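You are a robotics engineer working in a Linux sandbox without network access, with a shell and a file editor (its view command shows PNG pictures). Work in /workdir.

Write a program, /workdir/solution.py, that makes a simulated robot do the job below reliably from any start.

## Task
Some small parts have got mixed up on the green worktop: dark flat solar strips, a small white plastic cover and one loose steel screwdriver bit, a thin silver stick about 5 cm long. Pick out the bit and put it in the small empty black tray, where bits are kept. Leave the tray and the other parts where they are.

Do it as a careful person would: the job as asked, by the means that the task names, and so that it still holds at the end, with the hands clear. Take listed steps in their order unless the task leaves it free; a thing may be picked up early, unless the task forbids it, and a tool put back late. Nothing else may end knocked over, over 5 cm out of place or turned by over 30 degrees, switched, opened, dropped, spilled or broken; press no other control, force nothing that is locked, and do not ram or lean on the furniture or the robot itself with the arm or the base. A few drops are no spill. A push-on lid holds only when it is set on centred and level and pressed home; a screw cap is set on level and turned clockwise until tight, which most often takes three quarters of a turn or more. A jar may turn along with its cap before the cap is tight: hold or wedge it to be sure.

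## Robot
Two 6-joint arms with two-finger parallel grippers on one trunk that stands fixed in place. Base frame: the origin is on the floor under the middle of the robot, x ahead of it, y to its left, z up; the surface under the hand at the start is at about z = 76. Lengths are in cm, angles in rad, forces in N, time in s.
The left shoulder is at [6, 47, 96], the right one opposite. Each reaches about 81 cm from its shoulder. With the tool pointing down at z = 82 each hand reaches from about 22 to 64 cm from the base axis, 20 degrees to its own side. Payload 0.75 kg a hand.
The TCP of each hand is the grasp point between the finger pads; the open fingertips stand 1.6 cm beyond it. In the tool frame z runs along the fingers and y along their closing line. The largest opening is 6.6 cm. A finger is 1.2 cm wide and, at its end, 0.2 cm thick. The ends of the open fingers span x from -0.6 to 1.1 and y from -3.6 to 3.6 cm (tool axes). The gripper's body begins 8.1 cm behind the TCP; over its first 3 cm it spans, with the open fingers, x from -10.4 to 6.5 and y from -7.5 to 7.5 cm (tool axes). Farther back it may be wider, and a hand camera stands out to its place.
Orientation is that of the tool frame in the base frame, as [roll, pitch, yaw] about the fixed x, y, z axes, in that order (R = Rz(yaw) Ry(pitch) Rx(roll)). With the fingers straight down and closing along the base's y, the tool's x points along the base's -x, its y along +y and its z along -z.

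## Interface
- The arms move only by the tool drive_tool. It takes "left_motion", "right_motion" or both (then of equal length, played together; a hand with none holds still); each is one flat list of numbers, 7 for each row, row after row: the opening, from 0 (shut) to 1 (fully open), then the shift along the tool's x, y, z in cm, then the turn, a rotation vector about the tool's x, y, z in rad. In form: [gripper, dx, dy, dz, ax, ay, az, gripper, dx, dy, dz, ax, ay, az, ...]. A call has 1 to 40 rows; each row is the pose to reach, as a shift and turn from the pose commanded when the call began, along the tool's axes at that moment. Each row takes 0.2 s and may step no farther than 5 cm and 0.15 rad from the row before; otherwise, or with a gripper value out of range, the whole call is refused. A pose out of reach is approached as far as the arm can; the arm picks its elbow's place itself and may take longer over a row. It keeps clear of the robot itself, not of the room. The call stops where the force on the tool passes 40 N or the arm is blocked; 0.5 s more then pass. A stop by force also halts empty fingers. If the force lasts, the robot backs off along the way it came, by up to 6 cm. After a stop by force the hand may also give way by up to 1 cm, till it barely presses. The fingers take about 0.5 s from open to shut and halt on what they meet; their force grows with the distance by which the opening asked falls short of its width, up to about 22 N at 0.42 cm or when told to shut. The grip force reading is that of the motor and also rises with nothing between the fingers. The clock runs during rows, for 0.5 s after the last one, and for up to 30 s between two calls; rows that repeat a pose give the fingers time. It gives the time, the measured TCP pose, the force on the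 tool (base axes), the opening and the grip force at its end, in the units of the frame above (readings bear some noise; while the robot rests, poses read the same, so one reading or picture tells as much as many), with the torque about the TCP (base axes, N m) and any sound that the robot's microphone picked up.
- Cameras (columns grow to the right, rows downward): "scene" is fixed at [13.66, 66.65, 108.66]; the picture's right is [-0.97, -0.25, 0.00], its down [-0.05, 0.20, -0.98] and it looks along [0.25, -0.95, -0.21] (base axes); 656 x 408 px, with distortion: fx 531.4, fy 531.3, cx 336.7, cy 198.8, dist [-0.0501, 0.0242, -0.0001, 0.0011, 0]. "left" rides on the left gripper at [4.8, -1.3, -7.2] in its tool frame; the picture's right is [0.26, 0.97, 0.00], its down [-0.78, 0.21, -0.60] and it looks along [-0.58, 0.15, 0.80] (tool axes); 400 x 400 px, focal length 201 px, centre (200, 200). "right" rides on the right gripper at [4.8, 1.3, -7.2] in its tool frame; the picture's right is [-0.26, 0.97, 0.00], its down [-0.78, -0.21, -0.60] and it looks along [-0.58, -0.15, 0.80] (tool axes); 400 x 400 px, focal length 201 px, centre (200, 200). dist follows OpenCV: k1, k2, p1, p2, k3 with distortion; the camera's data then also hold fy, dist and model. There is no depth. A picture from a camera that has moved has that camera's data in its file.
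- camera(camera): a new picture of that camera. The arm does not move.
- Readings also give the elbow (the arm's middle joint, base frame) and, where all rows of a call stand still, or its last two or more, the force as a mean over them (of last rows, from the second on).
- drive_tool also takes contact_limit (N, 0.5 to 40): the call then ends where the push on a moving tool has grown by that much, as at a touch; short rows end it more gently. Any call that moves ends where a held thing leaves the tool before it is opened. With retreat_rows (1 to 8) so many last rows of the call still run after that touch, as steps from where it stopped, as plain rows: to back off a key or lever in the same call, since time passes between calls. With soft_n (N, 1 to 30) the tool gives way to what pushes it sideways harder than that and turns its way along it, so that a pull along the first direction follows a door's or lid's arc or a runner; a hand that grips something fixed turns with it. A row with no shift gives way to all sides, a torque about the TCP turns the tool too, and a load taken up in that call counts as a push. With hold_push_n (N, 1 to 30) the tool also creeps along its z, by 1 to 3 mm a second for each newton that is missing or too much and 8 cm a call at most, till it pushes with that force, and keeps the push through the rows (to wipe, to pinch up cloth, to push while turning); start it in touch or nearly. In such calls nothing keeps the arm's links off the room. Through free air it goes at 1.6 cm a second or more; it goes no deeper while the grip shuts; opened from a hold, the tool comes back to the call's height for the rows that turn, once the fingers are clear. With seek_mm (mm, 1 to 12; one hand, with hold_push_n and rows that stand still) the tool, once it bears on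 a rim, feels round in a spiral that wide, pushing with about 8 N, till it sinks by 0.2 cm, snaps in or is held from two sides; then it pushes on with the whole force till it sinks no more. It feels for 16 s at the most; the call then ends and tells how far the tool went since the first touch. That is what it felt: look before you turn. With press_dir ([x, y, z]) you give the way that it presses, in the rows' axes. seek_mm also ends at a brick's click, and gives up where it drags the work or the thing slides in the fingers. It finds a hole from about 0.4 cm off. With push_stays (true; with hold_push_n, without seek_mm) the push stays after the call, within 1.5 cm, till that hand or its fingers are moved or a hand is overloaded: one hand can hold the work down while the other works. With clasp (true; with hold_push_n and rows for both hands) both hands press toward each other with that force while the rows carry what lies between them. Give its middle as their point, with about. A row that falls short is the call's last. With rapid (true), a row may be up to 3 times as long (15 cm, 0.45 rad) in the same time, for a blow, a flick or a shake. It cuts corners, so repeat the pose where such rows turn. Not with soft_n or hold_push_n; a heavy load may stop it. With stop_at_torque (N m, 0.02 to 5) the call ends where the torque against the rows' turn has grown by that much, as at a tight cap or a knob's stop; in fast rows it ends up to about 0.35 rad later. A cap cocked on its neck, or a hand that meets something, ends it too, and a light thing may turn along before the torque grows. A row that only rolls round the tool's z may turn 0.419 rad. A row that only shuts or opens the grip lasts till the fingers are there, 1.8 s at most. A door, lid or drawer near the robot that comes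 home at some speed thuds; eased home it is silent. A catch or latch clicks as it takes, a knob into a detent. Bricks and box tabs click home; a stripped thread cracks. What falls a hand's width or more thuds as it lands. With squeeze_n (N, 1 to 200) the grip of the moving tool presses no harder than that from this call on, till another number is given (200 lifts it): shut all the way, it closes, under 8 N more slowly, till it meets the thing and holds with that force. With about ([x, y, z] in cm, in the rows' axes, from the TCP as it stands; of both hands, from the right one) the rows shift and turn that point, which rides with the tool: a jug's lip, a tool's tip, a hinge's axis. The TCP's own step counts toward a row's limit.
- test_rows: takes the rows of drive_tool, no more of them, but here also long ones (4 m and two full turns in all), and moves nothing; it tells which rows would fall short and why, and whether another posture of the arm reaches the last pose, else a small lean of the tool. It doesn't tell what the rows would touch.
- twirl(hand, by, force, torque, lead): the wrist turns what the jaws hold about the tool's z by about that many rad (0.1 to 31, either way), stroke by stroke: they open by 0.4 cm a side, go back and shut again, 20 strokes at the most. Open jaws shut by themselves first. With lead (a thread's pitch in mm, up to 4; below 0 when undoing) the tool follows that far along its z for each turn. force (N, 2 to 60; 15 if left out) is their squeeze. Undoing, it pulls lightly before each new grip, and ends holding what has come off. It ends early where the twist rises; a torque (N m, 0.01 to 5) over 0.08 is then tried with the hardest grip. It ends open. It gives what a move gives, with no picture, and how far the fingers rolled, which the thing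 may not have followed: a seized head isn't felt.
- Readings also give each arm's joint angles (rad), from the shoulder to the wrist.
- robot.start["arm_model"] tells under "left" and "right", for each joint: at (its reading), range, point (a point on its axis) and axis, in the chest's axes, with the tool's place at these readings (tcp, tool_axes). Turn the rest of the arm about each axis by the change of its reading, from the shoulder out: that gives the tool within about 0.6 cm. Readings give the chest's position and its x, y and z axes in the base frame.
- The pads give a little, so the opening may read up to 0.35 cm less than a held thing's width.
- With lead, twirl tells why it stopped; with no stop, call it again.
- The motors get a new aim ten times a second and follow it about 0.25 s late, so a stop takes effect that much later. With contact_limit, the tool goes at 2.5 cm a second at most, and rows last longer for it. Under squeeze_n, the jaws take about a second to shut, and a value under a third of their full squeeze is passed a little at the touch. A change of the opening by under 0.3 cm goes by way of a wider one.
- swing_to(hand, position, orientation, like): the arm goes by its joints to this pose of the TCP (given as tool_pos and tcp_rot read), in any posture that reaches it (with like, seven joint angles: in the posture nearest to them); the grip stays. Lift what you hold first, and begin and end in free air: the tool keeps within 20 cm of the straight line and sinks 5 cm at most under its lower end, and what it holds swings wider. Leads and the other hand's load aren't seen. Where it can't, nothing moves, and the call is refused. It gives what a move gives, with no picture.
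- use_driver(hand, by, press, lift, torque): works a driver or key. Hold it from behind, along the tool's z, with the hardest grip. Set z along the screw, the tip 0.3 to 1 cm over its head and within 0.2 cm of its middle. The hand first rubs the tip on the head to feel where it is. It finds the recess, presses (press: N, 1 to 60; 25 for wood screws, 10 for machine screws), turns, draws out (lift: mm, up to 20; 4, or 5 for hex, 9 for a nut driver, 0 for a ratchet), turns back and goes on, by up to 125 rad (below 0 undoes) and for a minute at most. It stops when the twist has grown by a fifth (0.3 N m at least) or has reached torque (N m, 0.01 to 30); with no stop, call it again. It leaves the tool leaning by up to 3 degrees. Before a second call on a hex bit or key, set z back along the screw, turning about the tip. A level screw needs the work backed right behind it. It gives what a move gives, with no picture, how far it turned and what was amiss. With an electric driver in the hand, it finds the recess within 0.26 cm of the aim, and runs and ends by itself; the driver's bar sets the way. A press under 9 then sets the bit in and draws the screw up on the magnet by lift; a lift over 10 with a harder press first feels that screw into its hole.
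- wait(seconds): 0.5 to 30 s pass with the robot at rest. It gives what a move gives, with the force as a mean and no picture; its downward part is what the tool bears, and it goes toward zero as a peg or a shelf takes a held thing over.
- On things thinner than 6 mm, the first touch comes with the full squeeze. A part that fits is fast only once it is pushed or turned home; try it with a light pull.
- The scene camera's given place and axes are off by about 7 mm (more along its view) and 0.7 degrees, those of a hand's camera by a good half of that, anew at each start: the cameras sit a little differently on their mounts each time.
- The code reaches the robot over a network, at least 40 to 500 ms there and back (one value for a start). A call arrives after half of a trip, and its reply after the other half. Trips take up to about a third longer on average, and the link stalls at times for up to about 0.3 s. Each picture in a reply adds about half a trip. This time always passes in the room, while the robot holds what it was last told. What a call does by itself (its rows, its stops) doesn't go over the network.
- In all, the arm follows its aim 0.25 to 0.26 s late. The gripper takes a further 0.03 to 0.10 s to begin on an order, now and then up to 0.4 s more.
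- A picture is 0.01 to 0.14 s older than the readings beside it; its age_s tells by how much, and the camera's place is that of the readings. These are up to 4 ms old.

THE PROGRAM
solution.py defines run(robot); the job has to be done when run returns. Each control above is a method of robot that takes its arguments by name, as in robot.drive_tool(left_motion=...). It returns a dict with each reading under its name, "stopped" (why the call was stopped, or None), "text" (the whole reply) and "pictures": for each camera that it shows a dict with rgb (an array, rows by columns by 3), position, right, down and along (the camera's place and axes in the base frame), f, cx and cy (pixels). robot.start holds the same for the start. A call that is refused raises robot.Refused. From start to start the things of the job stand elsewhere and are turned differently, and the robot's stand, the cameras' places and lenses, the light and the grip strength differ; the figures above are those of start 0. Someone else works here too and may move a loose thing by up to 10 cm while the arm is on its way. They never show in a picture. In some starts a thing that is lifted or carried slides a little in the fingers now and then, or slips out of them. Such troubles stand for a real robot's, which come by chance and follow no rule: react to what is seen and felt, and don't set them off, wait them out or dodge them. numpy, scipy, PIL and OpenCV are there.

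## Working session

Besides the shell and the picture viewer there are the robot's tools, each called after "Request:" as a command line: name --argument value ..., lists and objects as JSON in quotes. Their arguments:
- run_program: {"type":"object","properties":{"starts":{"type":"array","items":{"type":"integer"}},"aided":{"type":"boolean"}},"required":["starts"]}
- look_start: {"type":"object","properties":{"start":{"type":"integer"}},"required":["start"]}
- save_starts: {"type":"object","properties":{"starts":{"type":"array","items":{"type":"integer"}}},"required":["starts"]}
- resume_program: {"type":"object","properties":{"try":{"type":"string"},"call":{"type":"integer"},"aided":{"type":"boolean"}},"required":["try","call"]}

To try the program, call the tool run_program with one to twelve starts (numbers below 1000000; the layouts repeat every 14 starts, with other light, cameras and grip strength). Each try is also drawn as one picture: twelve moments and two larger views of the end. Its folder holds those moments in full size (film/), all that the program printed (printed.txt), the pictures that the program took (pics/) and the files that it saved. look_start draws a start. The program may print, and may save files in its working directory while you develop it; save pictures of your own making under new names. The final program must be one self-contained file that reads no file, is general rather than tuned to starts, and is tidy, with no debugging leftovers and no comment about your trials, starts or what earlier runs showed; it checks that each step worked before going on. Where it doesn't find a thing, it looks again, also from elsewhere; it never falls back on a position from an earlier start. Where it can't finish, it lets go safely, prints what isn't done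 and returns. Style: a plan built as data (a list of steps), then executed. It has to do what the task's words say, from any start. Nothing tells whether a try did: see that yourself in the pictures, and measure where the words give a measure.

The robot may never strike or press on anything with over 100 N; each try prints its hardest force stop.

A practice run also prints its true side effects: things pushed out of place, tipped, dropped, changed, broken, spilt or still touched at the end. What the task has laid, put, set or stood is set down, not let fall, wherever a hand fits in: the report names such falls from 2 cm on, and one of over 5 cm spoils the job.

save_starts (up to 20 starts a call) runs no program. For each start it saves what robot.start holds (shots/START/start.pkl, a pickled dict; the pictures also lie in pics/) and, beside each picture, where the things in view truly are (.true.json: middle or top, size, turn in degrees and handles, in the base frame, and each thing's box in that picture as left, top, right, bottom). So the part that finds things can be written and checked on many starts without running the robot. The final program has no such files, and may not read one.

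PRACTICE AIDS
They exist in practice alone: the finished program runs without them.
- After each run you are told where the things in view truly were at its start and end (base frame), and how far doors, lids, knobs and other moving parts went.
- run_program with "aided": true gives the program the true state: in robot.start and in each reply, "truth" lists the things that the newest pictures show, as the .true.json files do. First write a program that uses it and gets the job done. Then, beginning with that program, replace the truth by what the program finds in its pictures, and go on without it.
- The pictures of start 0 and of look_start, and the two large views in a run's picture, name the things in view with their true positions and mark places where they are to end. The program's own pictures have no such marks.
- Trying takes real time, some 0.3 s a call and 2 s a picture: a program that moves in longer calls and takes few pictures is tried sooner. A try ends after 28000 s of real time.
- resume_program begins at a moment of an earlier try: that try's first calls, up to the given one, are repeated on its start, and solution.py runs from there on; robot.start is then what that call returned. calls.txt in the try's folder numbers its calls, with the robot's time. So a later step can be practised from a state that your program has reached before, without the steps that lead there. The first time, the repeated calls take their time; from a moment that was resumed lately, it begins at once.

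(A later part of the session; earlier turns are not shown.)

View /workdir/pics/all_scene.png

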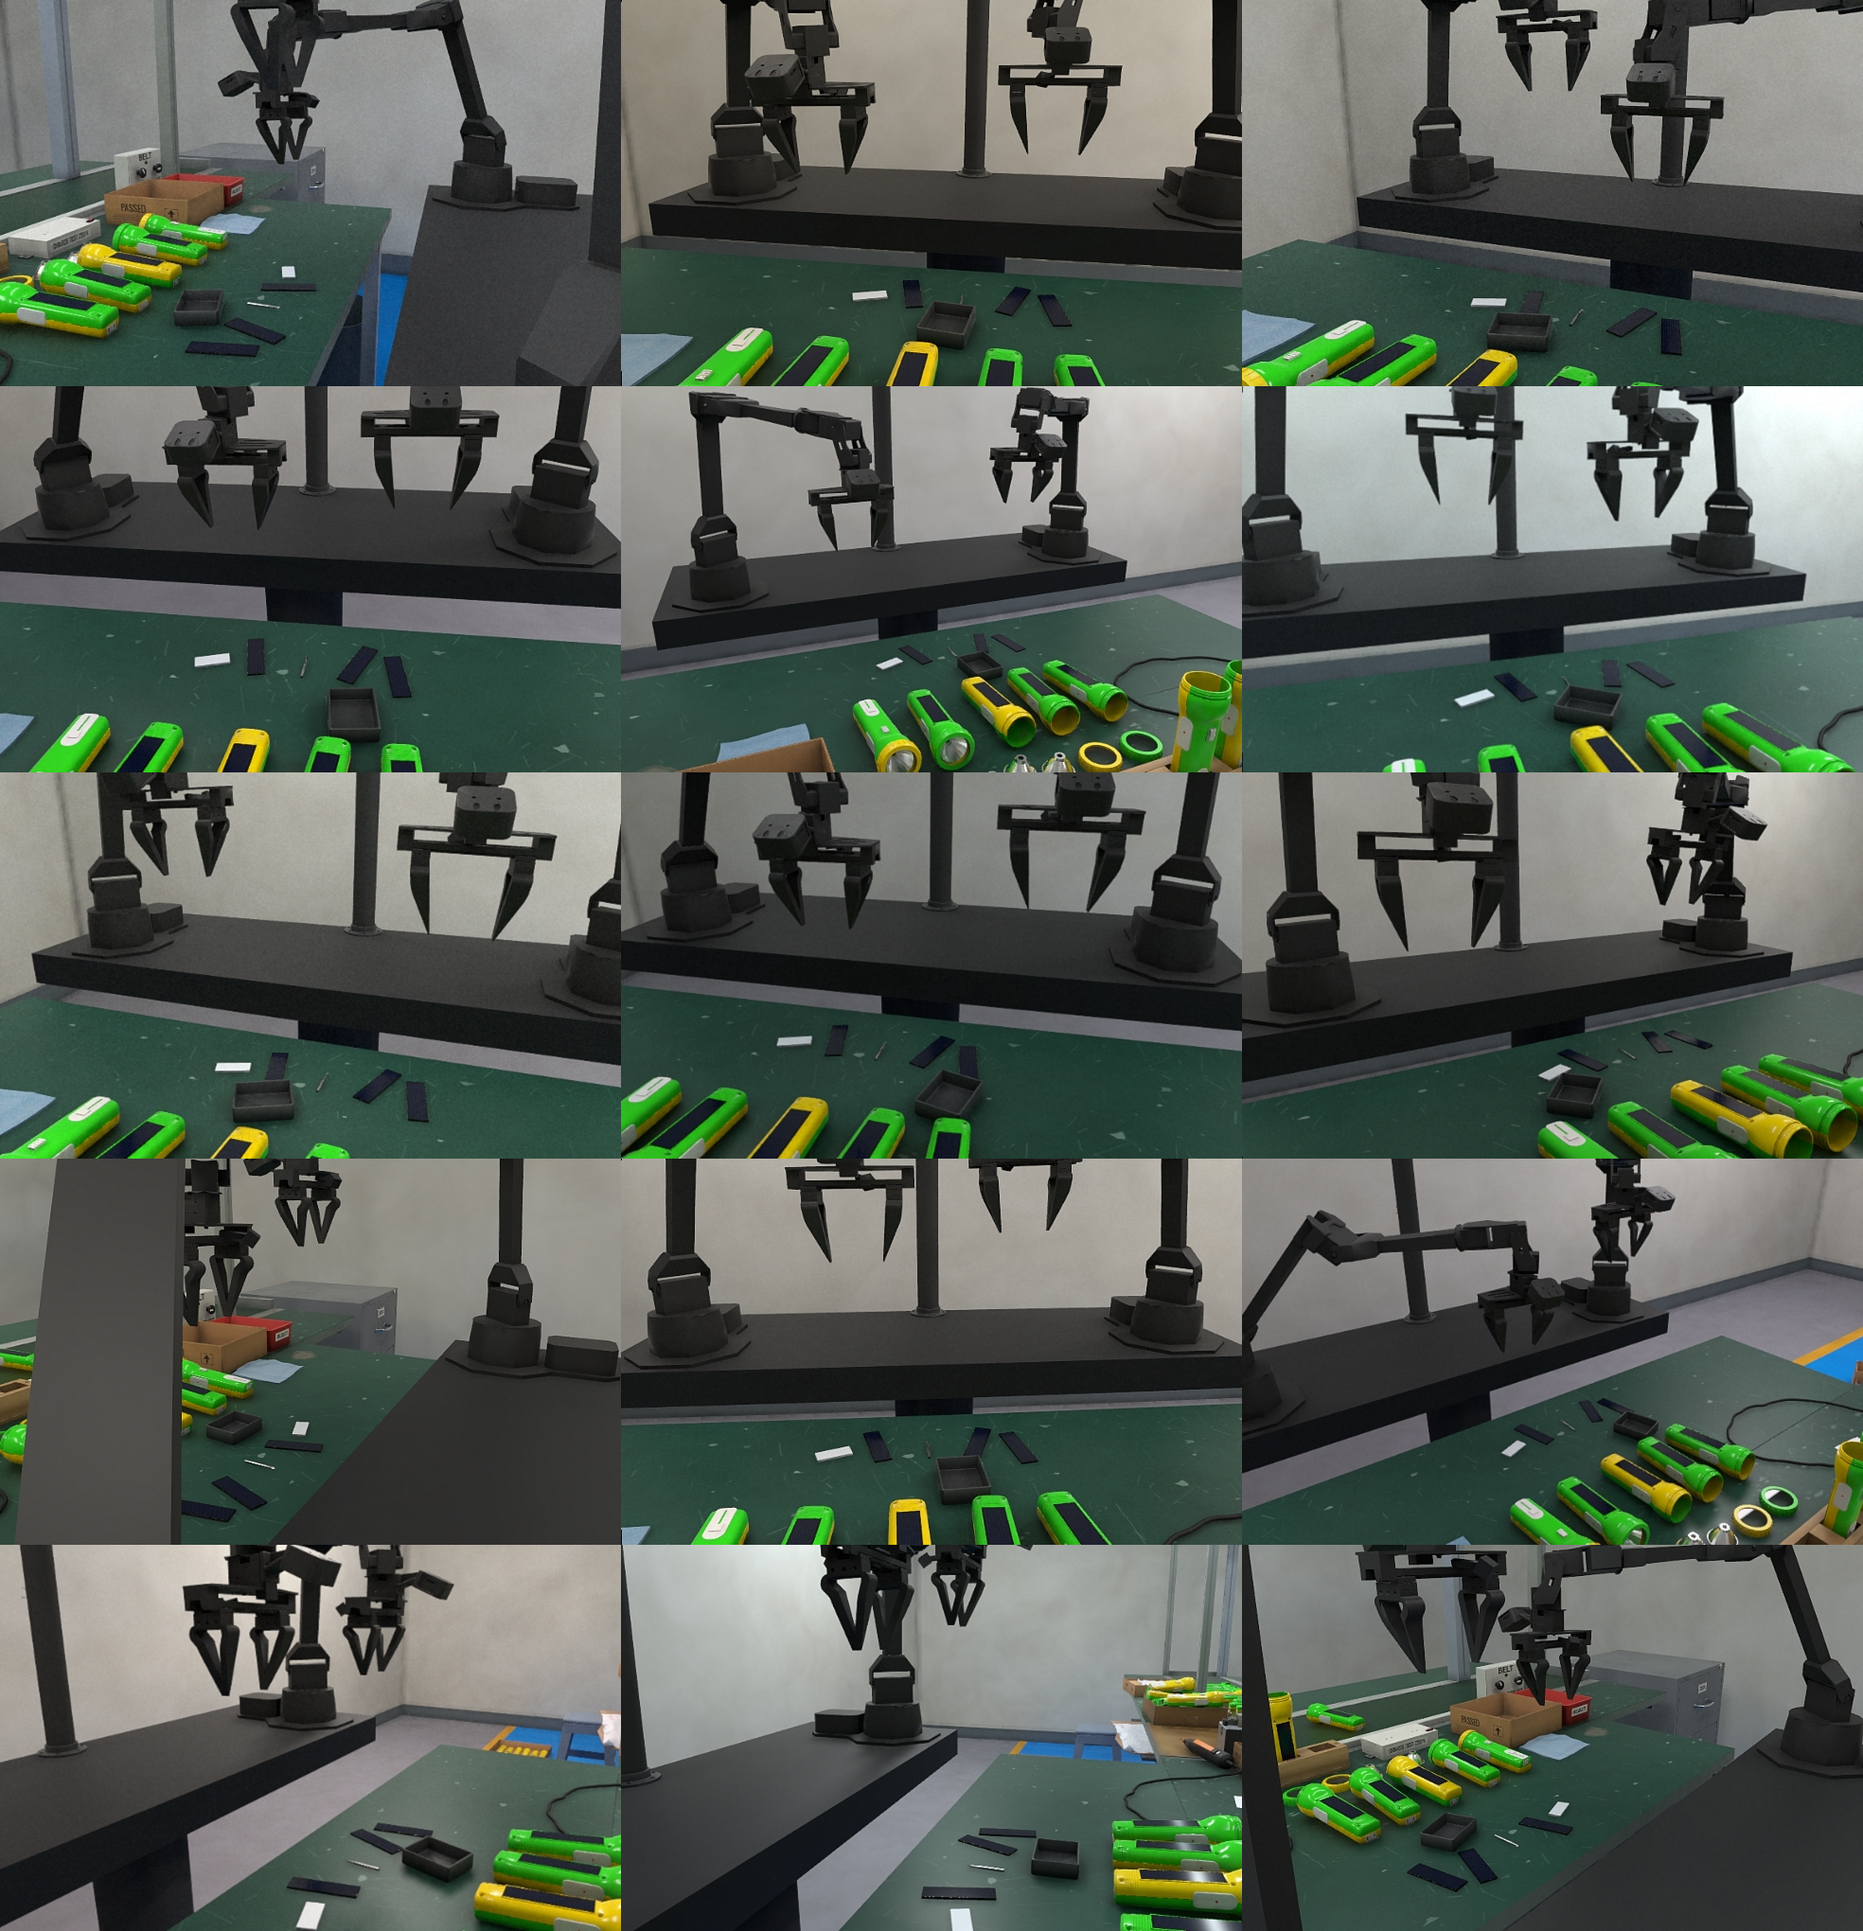

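View /workdir/pics/all_right.png

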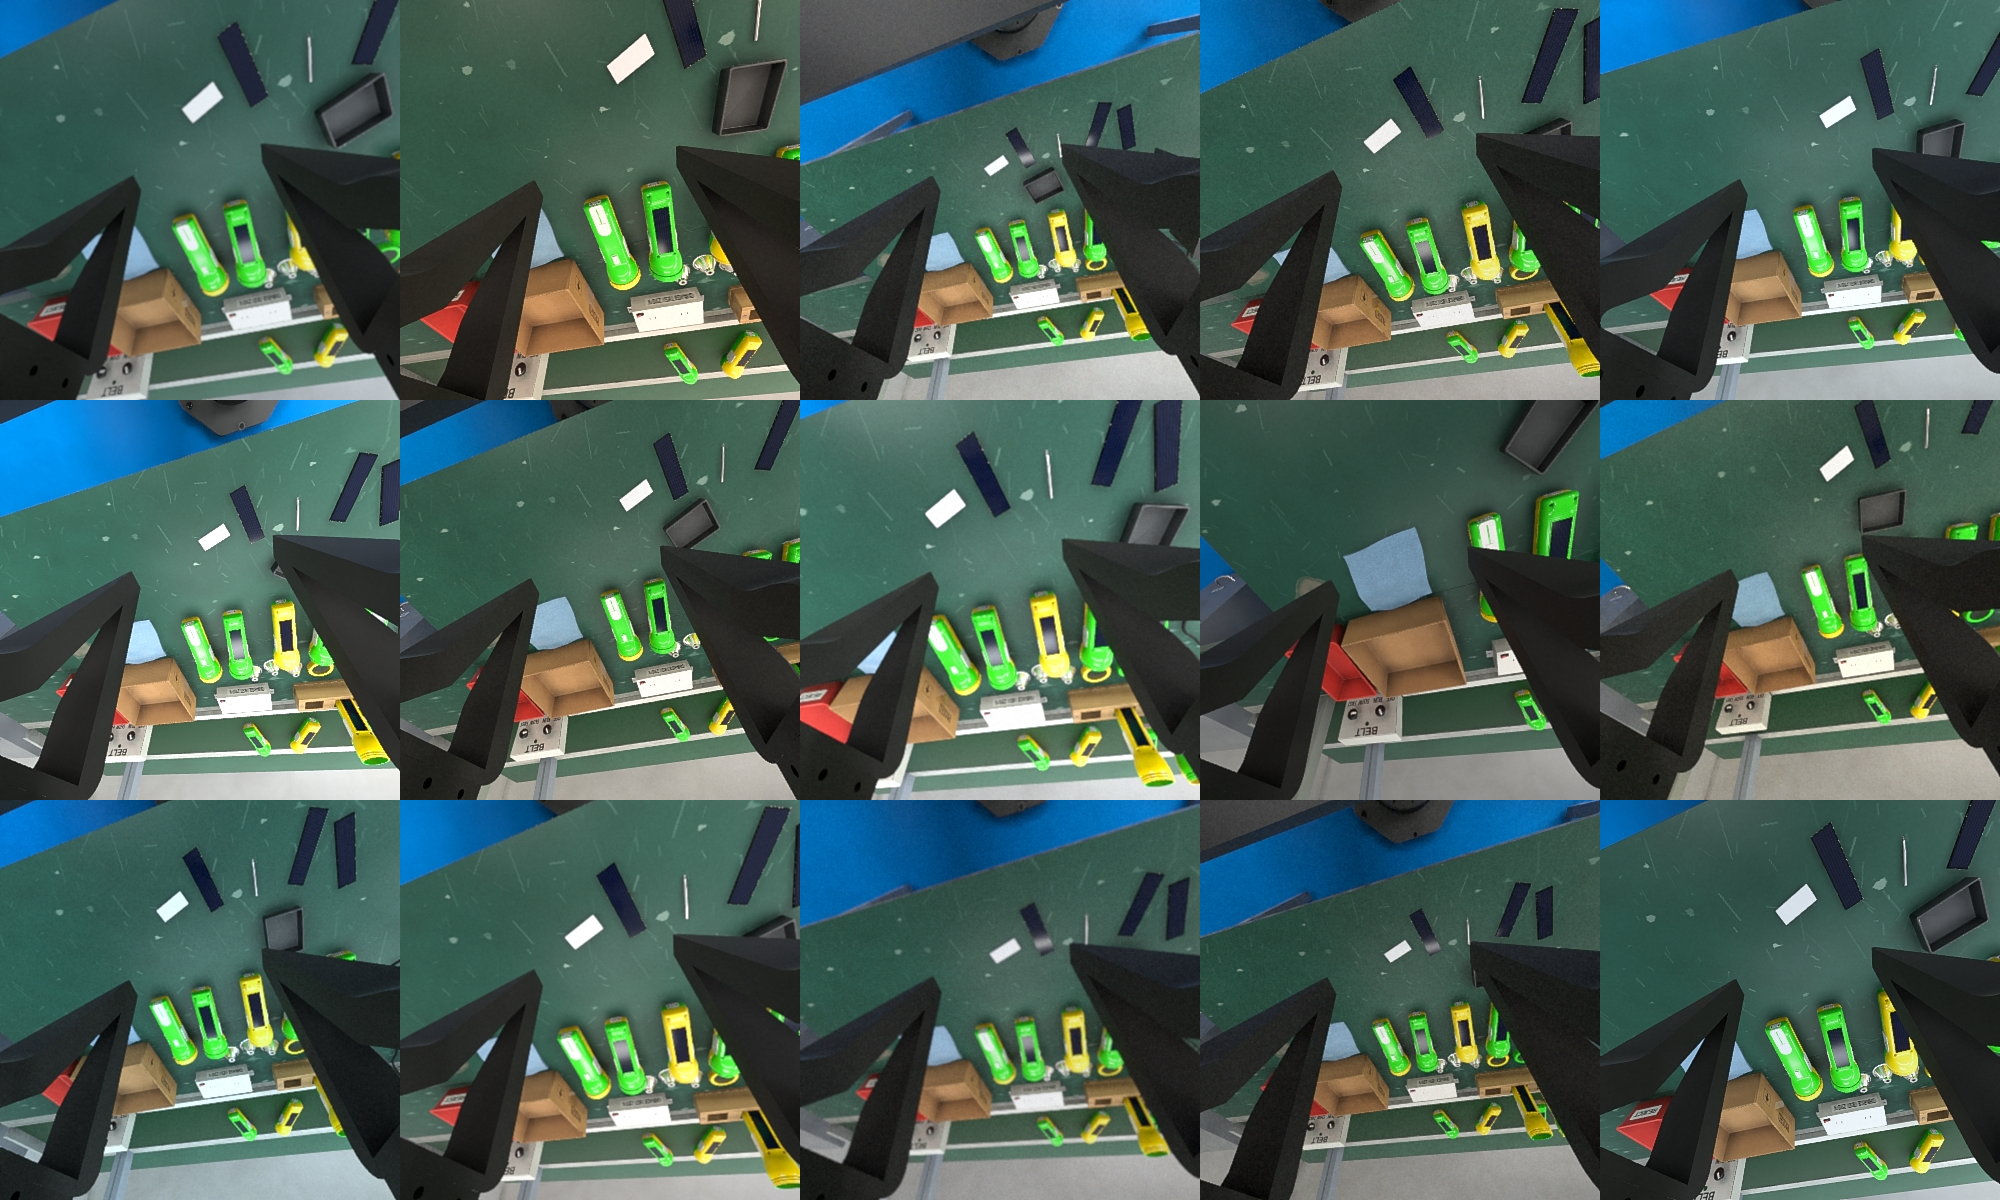

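View /workdir/pics/all_left.png

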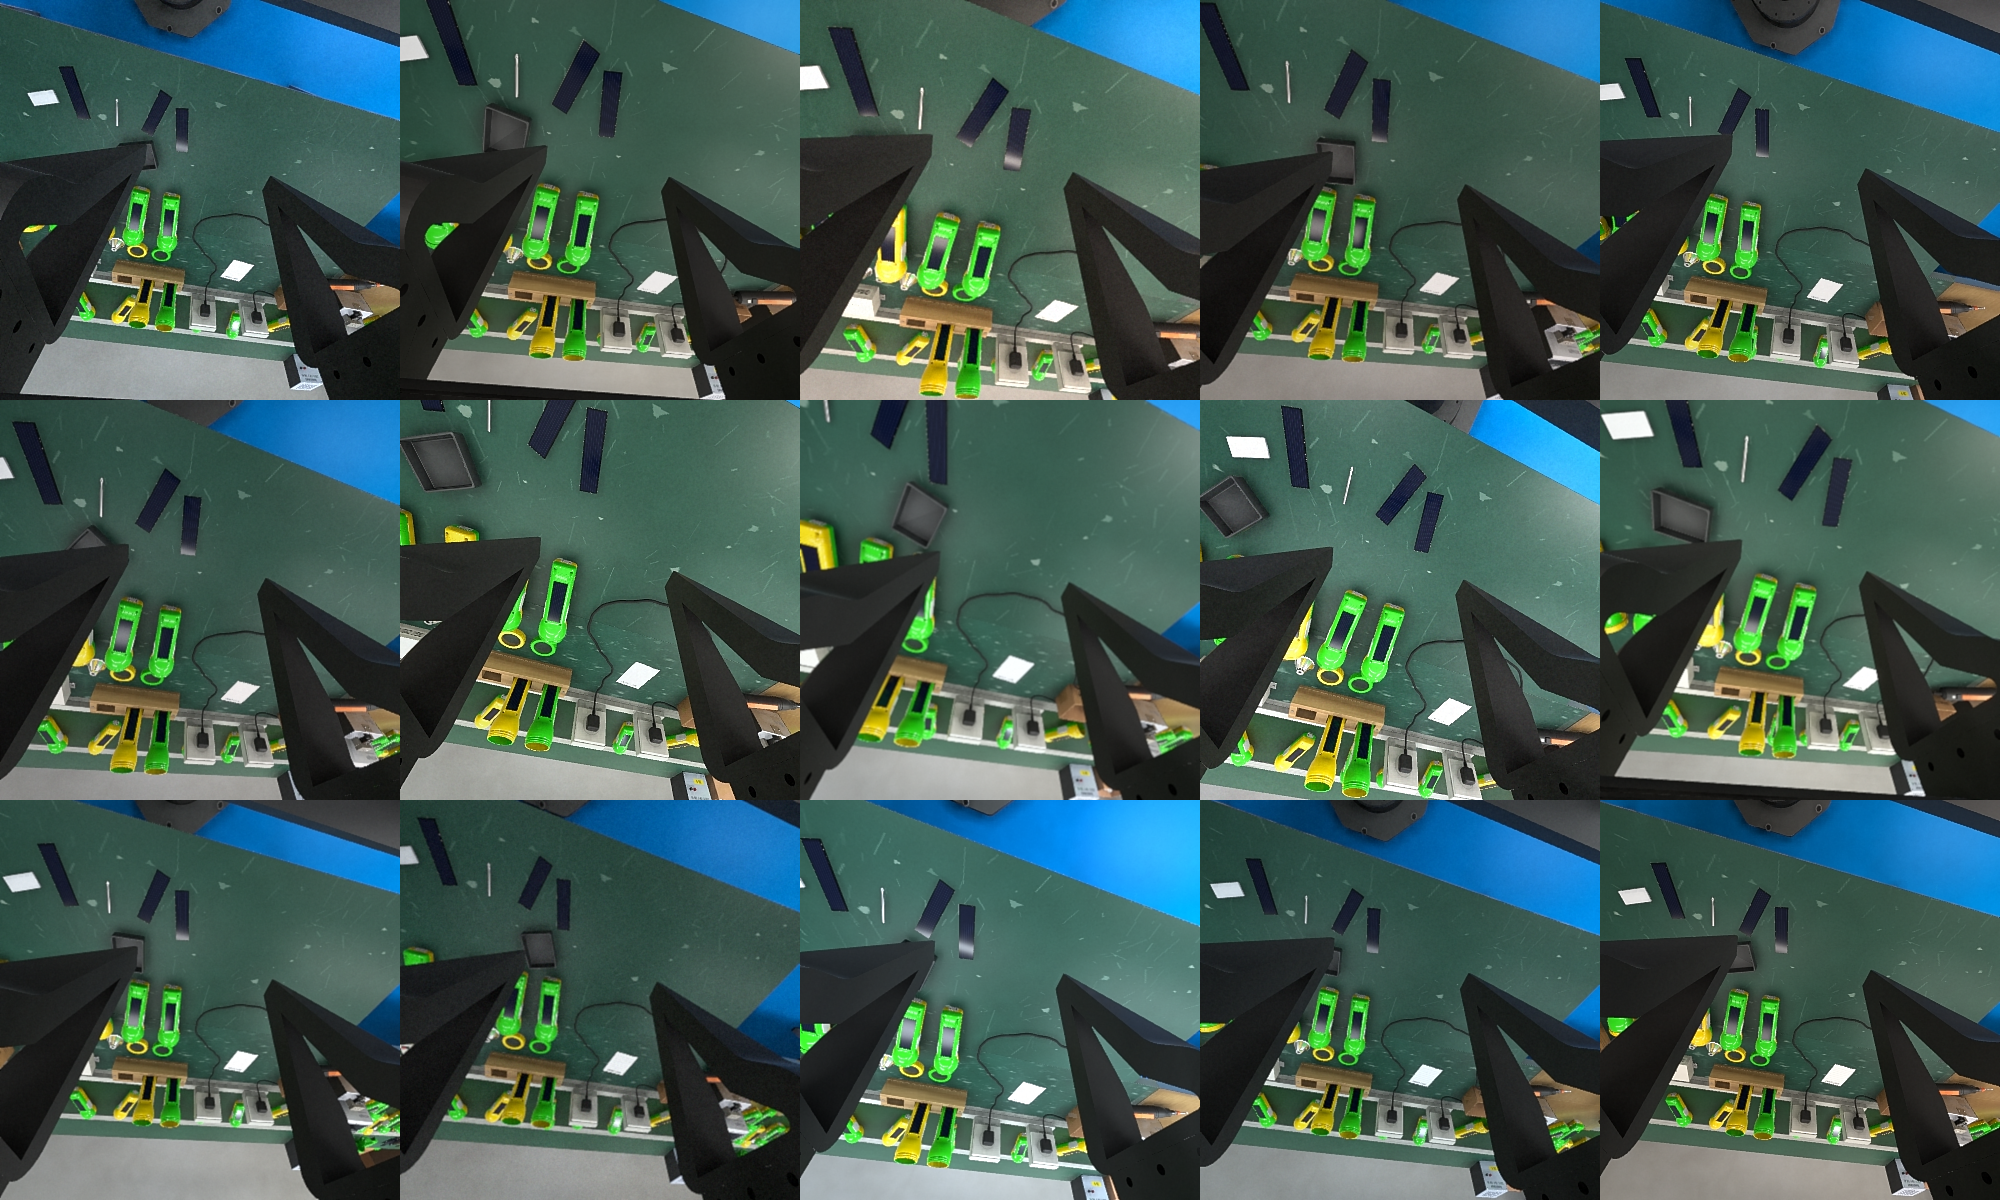

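```bash
cd /workdir; cat > chk.py <<'E'
import pickle,json,numpy as np,sys,cv2
from scipy.spatial.transform import Rotation as Rot
from scipy.optimize import least_squares
def corners(t):
    c=np.array(t['centre']);s=np.array(t['size']);a=np.radians(t['yaw'])
    if t['name']=='spare bit': s=np.array([5,.35,.35]);a+=np.pi/2
    R=Rot.from_euler('z',a).as_matrix()
    return c+np.array([[i,j,k] for i in(-.5,.5) for j in(-.5,.5) for k in (-.5,.5)])*s@R.T
def proj(P,pos,R,f=201.2):
    q=(P-pos)@R
    return q[:,:2]/q[:,2:]*f+200
if __name__=='__main__':
  for i in range(20):
    s=pickle.load(open(f'shots/{i}/start.pkl','rb'))
    for c in ['left','right']:
        p=s['pictures'][c];R=np.c_[p['right'],p['down'],p['along']]
        T=[t for t in json.load(open(f'shots/{i}/pics/000_{c}.true.json'))['things'] if t['name'] in('spare bit','bit box','plug cover','solar panel') and 'box' in t]
        if len(T)<4: continue
        def res(x):
            r=[]
            for t in T:
                u=proj(corners(t),p['position']+x[:3],Rot.from_rotvec(x[3:]).as_matrix()@R,p['f'])
                r+=list(np.r_[u.min(0),u.max(0)]-t['box'])
            return np.array(r)
        o=least_squares(res,np.zeros(6),loss='soft_l1')
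        print(i,c,len(T),p['f'],p['cx'],'dpos',o.x[:3].round(2),'drot',np.degrees(o.x[3:]).round(1),'rms0',res(np.zeros(6)).std().round(1),'rms',o.fun.std().round(2))
E
python3 chk.py
```

```text
0 left 6 201.2 200.0 dpos [-1.29 -1.15  1.03] drot [-1.  -1.5 -1.3] rms0 6.5 rms 0.54
0 right 5 201.2 200.0 dpos [ 3.61 -2.86  0.17] drot [ 8.1  9.4 -2.8] rms0 21.2 rms 7.38
1 left 6 201.2 200.0 dpos [-0.92  0.6   0.4 ] drot [-2.7 -2.5 -0.1] rms0 10.4 rms 4.54
1 right 4 201.2 200.0 dpos [15.61  4.49  0.4 ] drot [-8.8 31.7  6.6] rms0 20.4 rms 5.08
2 left 5 201.2 200.0 dpos [-1.92  1.39 -1.53] drot [-4.8 -4.7  1.5] rms0 8.2 rms 4.0
2 right 6 201.2 200.0 dpos [-1.22  0.29  0.19] drot [ 1.7 -0.1 -2.3] rms0 4.6 rms 0.73
3 left 5 201.2 200.0 dpos [ 1.69 -0.44  0.6 ] drot [0.8 2.6 0.9] rms0 2.1 rms 0.99
3 right 6 201.2 200.0 dpos [ 0.25 -0.06  0.11] drot [ 2.1 -0.1 -3.6] rms0 12.3 rms 10.54
4 left 5 201.2 200.0 dpos [0.71 1.56 0.6 ] drot [-3.5  3.7  0.4] rms0 5.5 rms 2.32
4 right 5 201.2 200.0 dpos [ 7.44 -4.98 -0.52] drot [ 9.7 12.9  3.1] rms0 15.5 rms 5.5
5 left 6 201.2 200.0 dpos [-1.9   1.49 -1.2 ] drot [-0.8 -3.5  2.2] rms0 7.5 rms 7.93
5 right 6 201.2 200.0 dpos [-0.5  -0.62 -0.3 ] drot [-1.6 -0.5  0. ] rms0 10.7 rms 10.07
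6 left 5 201.2 200.0 dpos [20.66 -1.18 -1.06] drot [-0.6 32.5 -1.7] rms0 27.3 rms 12.45
6 right 5 201.2 200.0 dpos [ 2.39 -0.33  1.68] drot [ 2.6  5.5 -1.3] rms0 14.0 rms 2.17
7 left 4 201.2 200.0 dpos [17.42 -5.67  2.28] drot [ 8.6 27.  -4.8] rms0 13.1 rms 8.15
7 right 6 201.2 200.0 dpos [ 1.48 -1.04  0.74] drot [2.5 3.8 0.9] rms0 10.0 rms 5.37
8 left 6 201.2 200.0 dpos [-2.11  0.76  0.82] drot [-4.   2.1  6.7] rms0 11.9 rms 1.14
9 left 6 201.2 200.0 dpos [ 3.01 -0.46  0.93] drot [0.6 4.5 1.7] rms0 7.1 rms 6.38
9 right 5 201.2 200.0 dpos [13.69 -1.36 -0.76] drot [ 1.4 19.1 -0.8] rms0 11.9 rms 9.24
10 left 6 201.2 200.0 dpos [ 0.25 -0.98  0.13] drot [ 2.4 -2.  -2.1] rms0 3.6 rms 0.43
10 right 6 201.2 200.0 dpos [-1.13  0.36 -0.08] drot [ 0.6 -1.3 -0.8] rms0 3.9 rms 1.58
11 left 6 201.2 200.0 dpos [-1.59  1.31 -0.79] drot [-0.4 -2.2  2.1] rms0 4.2 rms 3.9
11 right 6 201.2 200.0 dpos [-0.19 -0.62 -0.25] drot [-0.2 -1.7 -2. ] rms0 15.4 rms 11.01
12 left 6 201.2 200.0 dpos [-2.08  0.77 -1.03] drot [-3.3 -3.7  1.5] rms0 11.3 rms 7.8
12 right 5 201.2 200.0 dpos [ 0.19  0.57 -0.03] drot [-2.2 -1.4  0. ] rms0 6.7 rms 0.28
13 left 6 201.2 200.0 dpos [-0.32 -0.44  0.06] drot [-0.5 -0.2  1.4] rms0 5.3 rms 4.72
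13 right 6 201.2 200.0 dpos [-0.47  0.08 -1.07] drot [ 0.1 -2.4  0.4] rms0 6.7 rms 6.8
14 left 6 201.2 200.0 dpos [-0.84 -0.73  0.28] drot [-0.9 -1.5 -1.2] rms0 6.4 rms 3.11
14 right 5 201.2 200.0 dpos [ 3.22 -2.78 -0.01] drot [ 7.4  9.5 -2.1] rms0 20.8 rms 6.67
15 left 6 201.2 200.0 dpos [-0.3   0.56  0.08] drot [-2.2 -1.9 -0.6] rms0 10.1 rms 5.86
15 right 6 201.2 200.0 dpos [ 0.39 -0.83  0.07] drot [-0.6  4.2 -0.2] rms0 2.3 rms 1.12
16 left 6 201.2 200.0 dpos [-0.7   0.64 -1.24] drot [-2.7 -1.6  1.5] rms0 11.9 rms 10.88
16 right 6 201.2 200.0 dpos [-1.55  0.04 -0.38] drot [ 1.6 -0.3 -2.1] rms0 4.2 rms 0.51
17 right 6 201.2 200.0 dpos [-0.9   0.6   0.44] drot [ 2.1 -1.9 -3.4] rms0 11.2 rms 9.01
18 left 5 201.2 200.0 dpos [0.69 0.55 1.02] drot [-1.5  4.   0.5] rms0 5.3 rms 3.2
18 right 5 201.2 200.0 dpos [0.03 0.84 0.69] drot [ 0.6 -0.5  0.9] rms0 5.7 rms 0.32
19 left 5 201.2 200.0 dpos [-0.52  0.49 -0.65] drot [ 0.9 -1.4  2.4] rms0 3.9 rms 1.03
19 right 6 201.2 200.0 dpos [-1.21  0.38 -0.25] drot [-2.4 -1.3  0.3] rms0 9.2 rms 8.94
```

```bash
cd /workdir; cat > solution.py <<'E'
import numpy as np, pickle
from scipy.spatial.transform import Rotation as Rot
LOG=[]
def rot(r,h): return Rot.from_euler('xyz',r[h+'_tcp_rot']).as_matrix()
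def down(yaw): return Rot.from_euler('xyz',[np.pi,0,np.pi+yaw]).as_matrix()
class Arm:
    def __init__(s,robot,h):
        s.robot=robot;s.h=h;s.r=robot.start
        s.p=np.array(s.r[h+'_tool_pos']);s.R=rot(s.r,h);s.g=1.
    def go(s,p=None,R=None,g=None,step=3.,hold=2,tag='',**kw):
        p=s.p if p is None else np.array(p,float);R=s.R if R is None else R
        g=s.g if g is None else g
        d=s.R.T@(p-s.p);w=Rot.from_matrix(s.R.T@R).as_rotvec()
        n=int(max(1,np.ceil(np.linalg.norm(d)/step),np.ceil(np.linalg.norm(w)/.13)))
        rows=[]
        for k in list(range(1,n+1))+[n]*hold: rows+=[g,*(d*k/n),*(w*k/n)]
        r=s.robot.drive_tool(**{s.h+'_motion':[float(x) for x in rows]},**kw)
        s.p,s.R,s.g,s.r=p,R,g,r
        h=s.h
        print(tag,'t',r['time_s'],'cmd',p.round(2),'err',(r[h+'_tool_pos']-p).round(2),'rot',np.degrees(Rot.from_matrix(rot(r,h)@R.T).as_rotvec()).round(1),'F',r[h+'_ft_force'],'w',r[h+'_grip_width'],r[h+'_grip_force'],r['stopped'],list(r.get('pictures',{})))
        LOG.append((tag,r))
        return r
def run(robot):
    T={t['name']:t for t in robot.start['truth']} if isinstance(robot.start['truth'],list) else None
    print(robot.start['truth'] if T is None else list(T))
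    b=np.array(T['spare bit']['centre']);t=np.array(T['bit box']['centre'])
    a=Arm(robot,'right');l=Arm(robot,'left')
    r=l.go([30,30,105],tag='park');print(r['text']);print(r.keys())
    D=down(0)
    a.go([b[0],b[1],96],D,tag='hi')
    a.go([b[0],b[1],88],D,tag='88')
    a.go([b[0],b[1],83],D,g=.45,tag='83')
    for z in (80,79,78.5,78,77.5,77,76.5,76):
        a.go([b[0],b[1],z],D,tag=str(z))
    a.go(g=0,hold=5,tag='shut')
    a.go([b[0],b[1],82],tag='lift',step=1.5)
    a.go([t[0],t[1],82],tag='carry')
    yaw=(np.radians(T['bit box']['yaw'])+np.pi/2)%np.pi-np.pi/2
    a.go(R=down(yaw),tag='turn')
    for z in (80,79,78.5,78,77.5,77):
        a.go([t[0],t[1],z],tag=str(z))
    a.go(g=.25,hold=4,tag='open')
    a.go([t[0],t[1],88],tag='up')
    a.go(g=1,hold=4,tag='wide')
    pickle.dump(LOG,open('log.pkl','wb'))
E
```

```text
(no output)
```

Request:
run_program --starts '[0]' --aided true

```text
start 0: the program ran to its end; ended at 39 s after 25 calls; force stops 0; side effects: none; picture: runs/002_start0/film.png
truly, at the start (base frame, cm): spare bit middle [38.5, 2.0, 76.2], turned -90.0 degrees; bit box middle [46.3, 6.8, 77.1], turned 109.0 degrees; plug cover middle [39.0, -11.5, 76.2], turned -70.0 degrees; solar panel middle [37.0, -5.5, 76.1], turned 15.0 degrees; yellow-ringed torch plug slider middle [57.2, -20.3, 78.9], slid to 0.0 (shut 0.0, open 1.6); green-ringed torch middle [63.5, -11.5, 78.3], turned -92.0 degrees; solar panel middle [37.0, 9.5, 76.1], turned -20.0 degrees; yellow-ringed torch middle [63.5, -20.0, 78.3], turned 93.0 degrees; unscrewed torch middle [63.0, -1.0, 78.3], turned -89.0 degrees; yellow-ringed torch switch middle [65.7, -19.9, 80.4], slid to -0.0 (shut 0.0, open 0.5); solar panel middle [39.0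, 15.0, 76.1], turned 10.0 degrees; unscrewed torch middle [63.0, 7.5, 78.3], turned -94.0 degrees; lens ring middle [71.5, -11.7, 79.1], turned -92.0 degrees; lens ring middle [71.5, -19.6, 79.1], turned 93.0 degrees; wiping cloth middle [60.8, -36.5, 76.1], its own corners [[53.7, -29.9, 76.1], [54.6, -42.5, 76.3], [67.0, -42.8, 76.4], [66.3, -30.2, 76.2]], 100% lying open; unscrewed torch middle [63.0, 16.0, 78.3], turned -86.0 degrees
truly, at the end (base frame, cm): spare bit middle [38.5, 2.0, 76.2], turned -90.0 degrees; bit box middle [48.9, -1.5, 77.1], turned 110.0 degrees; solar panel middle [37.0, -5.5, 76.1], turned 15.0 degrees; solar panel middle [37.0, 9.5, 76.1], turned -20.0 degrees; plug cover middle [39.0, -11.5, 76.2], turned -70.0 degrees; solar panel middle [39.0, 15.0, 76.1], turned 10.0 degrees; unscrewed torch middle [63.0, -1.0, 78.3], turned -89.0 degrees; unscrewed torch middle [63.0, 7.5, 78.3], turned -94.0 degrees; green-ringed torch middle [63.5, -11.5, 78.3], turned -92.0 degrees; unscrewed torch middle [63.0, 16.0, 78.3], turned -86.0 degrees; yellow-ringed torch plug slider middle [57.2, -20.3, 78.9], slid to 0.0 (shut 0.0, open 1.6); yellow-ringed torch middle [63.5, -20.0, 78.3], turned 93.0 degrees; yellow-ringed torch switch middle [65.7, -19.9, 80.4], slid to -0.0 (shut 0.0, open 0.5); lens ring middle [71.5, -11.7, 79.1], turned -92.0 degrees; reflector middle [76.2, -3.7, 77.3], turned 67.0 degrees; lens ring middle [71.5, -19.6, 79.1], turned 93.0 degrees
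truly, parts that move: yellow-ringed torch plug slider slides from 0 (shut) to 16 (open) mm: 0 at the start, 0 to 0 on the way, 0 at the end; yellow-ringed torch switch slides from 0 (shut) to 5 (open) mm: -0 at the start, -0 to -0 on the way, -0 at the end
3. ] err [ 0.41 -2.21  1.06] rot [ 0.5 -0.6 -0.1] F [3.3, 4.9, 5.9] w 3.0 0.0 None []
80 t 8.4 cmd [38.5  2.  80. ] err [ 0.4  -2.23  1.21] rot [ 0.6 -0.6 -0.1] F [3.1, 3.0, 5.0] w 3.0 0.0 None []
79 t 9.7 cmd [38.5  2.  79. ] err [ 0.41 -2.25  1.08] rot [ 0.5 -0.6 -0.1] F [2.9, 2.9, 4.5] w 3.0 0.0 None []
78.5 t 11.0 cmd [38.5  2.  78.5] err [ 0.4  -2.21  1.05] rot [ 0.5 -0.6 -0.1] F [0.8, -0.1, 5.1] w 3.0 0.0 None []
78 t 12.3 cmd [38.5  2.  78. ] err [ 0.39 -2.16  0.99] rot [ 0.6 -0.6 -0.1] F [2.0, 2.5, 5.5] w 3.0 0.0 None []
77.5 t 13.6 cmd [38.5  2.  77.5] err [ 0.36 -2.19  0.86] rot [ 0.4 -0.5 -0.1] F [-1.3, -3.2, 3.8] w 3.0 0.1 None []
77 t 14.9 cmd [38.5  2.  77. ] err [ 0.34 -2.19  0.86] rot [ 0.4 -0.5 -0.1] F [0.7, 0.4, 5.3] w 3.0 0.2 None []
76.5 t 16.2 cmd [38.5  2.  76.5] err [ 0.37 -2.14  0.94] rot [ 0.5 -0.6 -0.1] F [3.4, 4.2, 5.0] w 3.0 0.1 None []
76 t 17.4 cmd [38.5  2.  76. ] err [ 0.38 -2.15  1.34] rot [ 0.5 -0.6 -0.1] F [-8.3, -11.4, 9.8] w 3.03 0.8 None []
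shut t 19.6 cmd [38.5  2.  76. ] err [ 0.48 -2.4   1.25] rot [ 0.1 -0.5 -0.4] F [-1.8, -5.3, 12.6] w 0.0 15.7 None []
lift t 21.4 cmd [38.5  2.  82. ] err [-0.15 -2.97 -2.04] rot [-1.7  0.8 -0.2] F [1.5, 1.3, -8.5] w 0.0 15.9 None []
carry t 22.6 cmd [46.3  6.8 82. ] err [-4.66 -4.98  0.76] rot [ 0.5 -0.7  0. ] F [-7.8, -9.4, 1.9] w 0.0 15.8 None []
turn t 25.6 cmd [46.3  6.8 82. ] err [-5.12 -5.66 -1.61] rot [-1.4  1.   0.3] F [-3.4, -4.8, -5.3] w 0.0 16.3 None []
80 t 27.0 cmd [46.3  6.8 80. ] err [-5.11 -5.73 -1.14] rot [-1.3  0.8  0.2] F [16.3, 22.4, -2.6] w 0.0 16.0 None []
79 t 28.3 cmd [46.3  6.8 79. ] err [-4.93 -5.51 -0.27] rot [-0.5  0.3  0.2] F [6.1, 8.6, 0.7] w 0.0 15.8 None []
78.5 t 29.6 cmd [46.3  6.8 78.5] err [-4.85 -5.43  0.11] rot [-0.2  0.1  0.1] F [3.0, 3.4, 1.7] w 0.0 15.5 None []
78 t 30.9 cmd [46.3  6.8 78. ] err [-4.79 -5.32  0.6 ] rot [ 0.  -0.1  0.1] F [-5.9, -8.1, 3.8] w 0.0 15.7 None []
77.5 t 32.2 cmd [46.3  6.8 77.5] err [-4.66 -5.19  1.04] rot [ 0.4 -0.4  0.1] F [1.7, 3.1, 4.6] w 0.0 15.3 None []
77 t 33.4 cmd [46.3  6.8 77. ] err [-4.72 -5.31  0.87] rot [ 0.3 -0.3  0.1] F [3.1, 5.7, 4.2] w 0.0 15.3 None []
open t 35.3 cmd [46.3  6.8 77. ] err [-4.76 -5.34  0.72] rot [ 0.2 -0.2  0.1] F [-13.0, -15.7, 2.9] w 1.59 0.1 None []
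up t 36.9 cmd [46.3  6.8 88. ] err [-4.9  -5.49 -2.28] rot [ 0.2 -0.2  0.2] F [-4.0, -5.1, 1.7] w 1.59 0.1 None []
wide t 39.0 cmd [46.3  6.8 88. ] err [-5.03 -5.85 -4.  ] rot [-1.4  0.7  0.1] F [4.3, 5.0, -5.3] w 6.59 0.0 None []
```

```bash
cd /workdir; ls -R runs/002_start0 | head -40; head -c 5000 runs/002_start0/printed.txt; cat runs/002_start0/calls.txt | cut -c1-200
```

```text
runs/002_start0:
calls.txt
film
film.png
log.pkl
pics
printed.txt
solution.py

runs/002_start0/film:
00_0s.png
01_6s.png
02_6s.png
03_11s.png
04_16s.png
05_21s.png
06_21s.png
07_27s.png
08_32s.png
09_39s.png
10_39s.png
11_39s.png

runs/002_start0/pics:
000_left.json
000_left.png
000_right.json
000_right.png
000_scene.json
000_scene.png
['spare bit', 'bit box', 'plug cover', 'solar panel', 'yellow-ringed torch plug slider', 'green-ringed torch', 'yellow-ringed torch', 'unscrewed torch', 'yellow-ringed torch switch', 'lens ring', 'wiping cloth']
park t 2.0 cmd [ 30.  30. 105.] err [ 0.13 -0.06 -0.26] rot [ 0.3  0.7 -0.1] F [10.4, -10.2, 4.7] w 6.59 0.0 None []
time_s: 2.0
left_tool_pos: [30.13, 29.94, 104.74]
left_tcp_rot: [3.128, -0.018, 3.139]
left_ft_force: [10.4, -10.2, 4.7]
left_mean force: [10.3, -8.39, 4.55]
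left_torque: [0.27, 0.24, 0.04]
left_grip_width: 6.59
left_grip_force: 0.0
left_joint angles: [0.616, -0.194, 0.0, 1.827, 0.0, 1.531, 0.613]
left_elbow: [6.0, 47.0, 126.63]
right_tool_pos: [39.88, -12.53, 96.75]
right_tcp_rot: [-3.131, -0.009, -3.141]
right_ft_force: [-7.6, -7.2, -4.3]
right_mean force: [-7.19, -7.77, -4.34]
right_torque: [0.33, -0.27, 0.03]
right_grip_width: 6.59
right_grip_force: 0.1
right_joint angles: [0.794, 0.466, 0.0, 1.218, 0.0, 1.471, 0.794]
right_elbow: [19.2, -33.62, 120.11]
left joints allow a turn about the tool's z of: [3.665, -2.443]
chest position: [-0.03, -0.01, 96.02]
chest axes: [[1.0, 0.0, 0.0], [0.0, 1.0, 0.0], [0.0, 0.0, 1.0]]
dict_keys(['stopped', 'text', 'time_s', 'left_tool_pos', 'left_tcp_rot', 'left_ft_force', 'left_mean force', 'left_torque', 'left_grip_width', 'left_grip_force', 'left_joint angles', 'left_elbow', 'right_tool_pos', 'right_tcp_rot', 'right_ft_force', 'right_mean force', 'right_torque', 'right_grip_width', 'right_grip_force', 'right_joint angles', 'right_elbow', "left joints allow a turn about the tool's z of", 'chest position', 'chest axes', 'truth', 'pictures'])
hi t 3.8 cmd [38.5  2.  96. ] err [ 0.31 -2.35  0.61] rot [ 0.  -0.2  0. ] F [-4.4, -6.0, 0.5] w 6.59 0.0 None []
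88 t 5.5 cmd [38.5  2.  88. ] err [ 0.16 -2.59 -1.21] rot [-1.5  0.9 -0.1] F [19.7, 26.5, 0.1] w 6.59 0.0 None []
83 t 7.2 cmd [38.5  2.  83. ] err [ 0.41 -2.21  1.06] rot [ 0.5 -0.6 -0.1] F [3.3, 4.9, 5.9] w 3.0 0.0 None []
80 t 8.4 cmd [38.5  2.  80. ] err [ 0.4  -2.23  1.21] rot [ 0.6 -0.6 -0.1] F [3.1, 3.0, 5.0] w 3.0 0.0 None []
79 t 9.7 cmd [38.5  2.  79. ] err [ 0.41 -2.25  1.08] rot [ 0.5 -0.6 -0.1] F [2.9, 2.9, 4.5] w 3.0 0.0 None []
78.5 t 11.0 cmd [38.5  2.  78.5] err [ 0.4  -2.21  1.05] rot [ 0.5 -0.6 -0.1] F [0.8, -0.1, 5.1] w 3.0 0.0 None []
78 t 12.3 cmd [38.5  2.  78. ] err [ 0.39 -2.16  0.99] rot [ 0.6 -0.6 -0.1] F [2.0, 2.5, 5.5] w 3.0 0.0 None []
77.5 t 13.6 cmd [38.5  2.  77.5] err [ 0.36 -2.19  0.86] rot [ 0.4 -0.5 -0.1] F [-1.3, -3.2, 3.8] w 3.0 0.1 None []
77 t 14.9 cmd [38.5  2.  77. ] err [ 0.34 -2.19  0.86] rot [ 0.4 -0.5 -0.1] F [0.7, 0.4, 5.3] w 3.0 0.2 None []
76.5 t 16.2 cmd [38.5  2.  76.5] err [ 0.37 -2.14  0.94] rot [ 0.5 -0.6 -0.1] F [3.4, 4.2, 5.0] w 3.0 0.1 None []
76 t 17.4 cmd [38.5  2.  76. ] err [ 0.38 -2.15  1.34] rot [ 0.5 -0.6 -0.1] F [-8.3, -11.4, 9.8] w 3.03 0.8 None []
shut t 19.6 cmd [38.5  2.  76. ] err [ 0.48 -2.4   1.25] rot [ 0.1 -0.5 -0.4] F [-1.8, -5.3, 12.6] w 0.0 15.7 None []
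lift t 21.4 cmd [38.5  2.  82. ] err [-0.15 -2.97 -2.04] rot [-1.7  0.8 -0.2] F [1.5, 1.3, -8.5] w 0.0 15.9 None []
carry t 22.6 cmd [46.3  6.8 82. ] err [-4.66 -4.98  0.76] rot [ 0.5 -0.7  0. ] F [-7.8, -9.4, 1.9] w 0.0 15.8 None []
turn t 25.6 cmd [46.3  6.8 82. ] err [-5.12 -5.66 -1.61] rot [-1.4  1.   0.3] F [-3.4, -4.8, -5.3] w 0.0 16.3 None []
80 t 27.0 cmd [46.3  6.8 80. ] err [-5.11 -5.73 -1.14] rot [-1.3  0.8  0.2] F [16.3, 22.4, -2.6] w 0.0 16.0 None []
79 t 28.3 cmd [46.3  6.8 79. ] err [-4.93 -5.51 -0.27] rot [-0.5  0.3  0.2] F [6.1, 8.6, 0.7] w 0.0 15.8 None []
78.5 t 29.6 cmd [46.3  6.8 78.5] err [-4.85 -5.43  0.11] rot [-0.2  0.1  0.1] F [3.0, 3.4, 1.7] w 0.0 15.5 None []
78 t 30.9 cmd [46.3  6.8 78. ] err [-4.79 -5.32  0.6 ] rot [ 0.  -0.1  0.1] F [-5.9, -8.1, 3.8] w 0.0 15.7 None []
77.5 t 32.2 cmd [46.3  6.8 77.5] err [-4.66 -5.19  1.04] rot [ 0.4 -0.4  0.1] F [1.7, 3.1, 4.6] w 0.0 15.3 None []
77 t 33.4 cmd [46.3  6.8 77. ] err [-4.72 -5.31  0.87] rot [ 0.3 -0.3  0.1] F [3.1, 5.7, 4.2] w 0.0 15.3 None []
open t 35.3 cmd [46.3  6.8 77. ] err [-4.76 -5.34  0.72] rot [ 0.2 -0.2  0.1] F [-13.0, -15.7, 2.9] w 1.59 0.1 None []
up t 36.9 cmd [46.3  6.8 88. ] err [-4.9  -5.49 -2.28] rot [ 0.2 -0.2  0.2] F [-4.0, -5.1, 1.7] w 1.59 0.1 None []
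wide t 39.0 cmd [46.3  6.8 88. ] err [-5.03 -5.85 -4.  ] rot [-1.4  0.7  0.1] F [4.3, 5.0, -5.3] w 6.59 0.0 None []
1 2.0 s drive_tool
2 3.8 s drive_tool
3 5.5 s drive_tool
4 7.2 s drive_tool
5 8.4 s drive_tool
6 9.7 s drive_tool
7 11.0 s drive_tool
8 12.3 s drive_tool
9 13.6 s drive_tool
10 14.9 s drive_tool
11 16.2 s drive_tool
12 17.4 s drive_tool
13 19.6 s drive_tool
14 21.4 s drive_tool
15 22.6 s drive_tool
16 25.6 s drive_tool
17 27.0 s drive_tool
18 28.3 s drive_tool
19 29.6 s drive_tool
20 30.9 s drive_tool
21 32.2 s drive_tool
22 33.4 s drive_tool
23 35.3 s drive_tool
24 36.9 s drive_tool
25 39.0 s drive_tool
```

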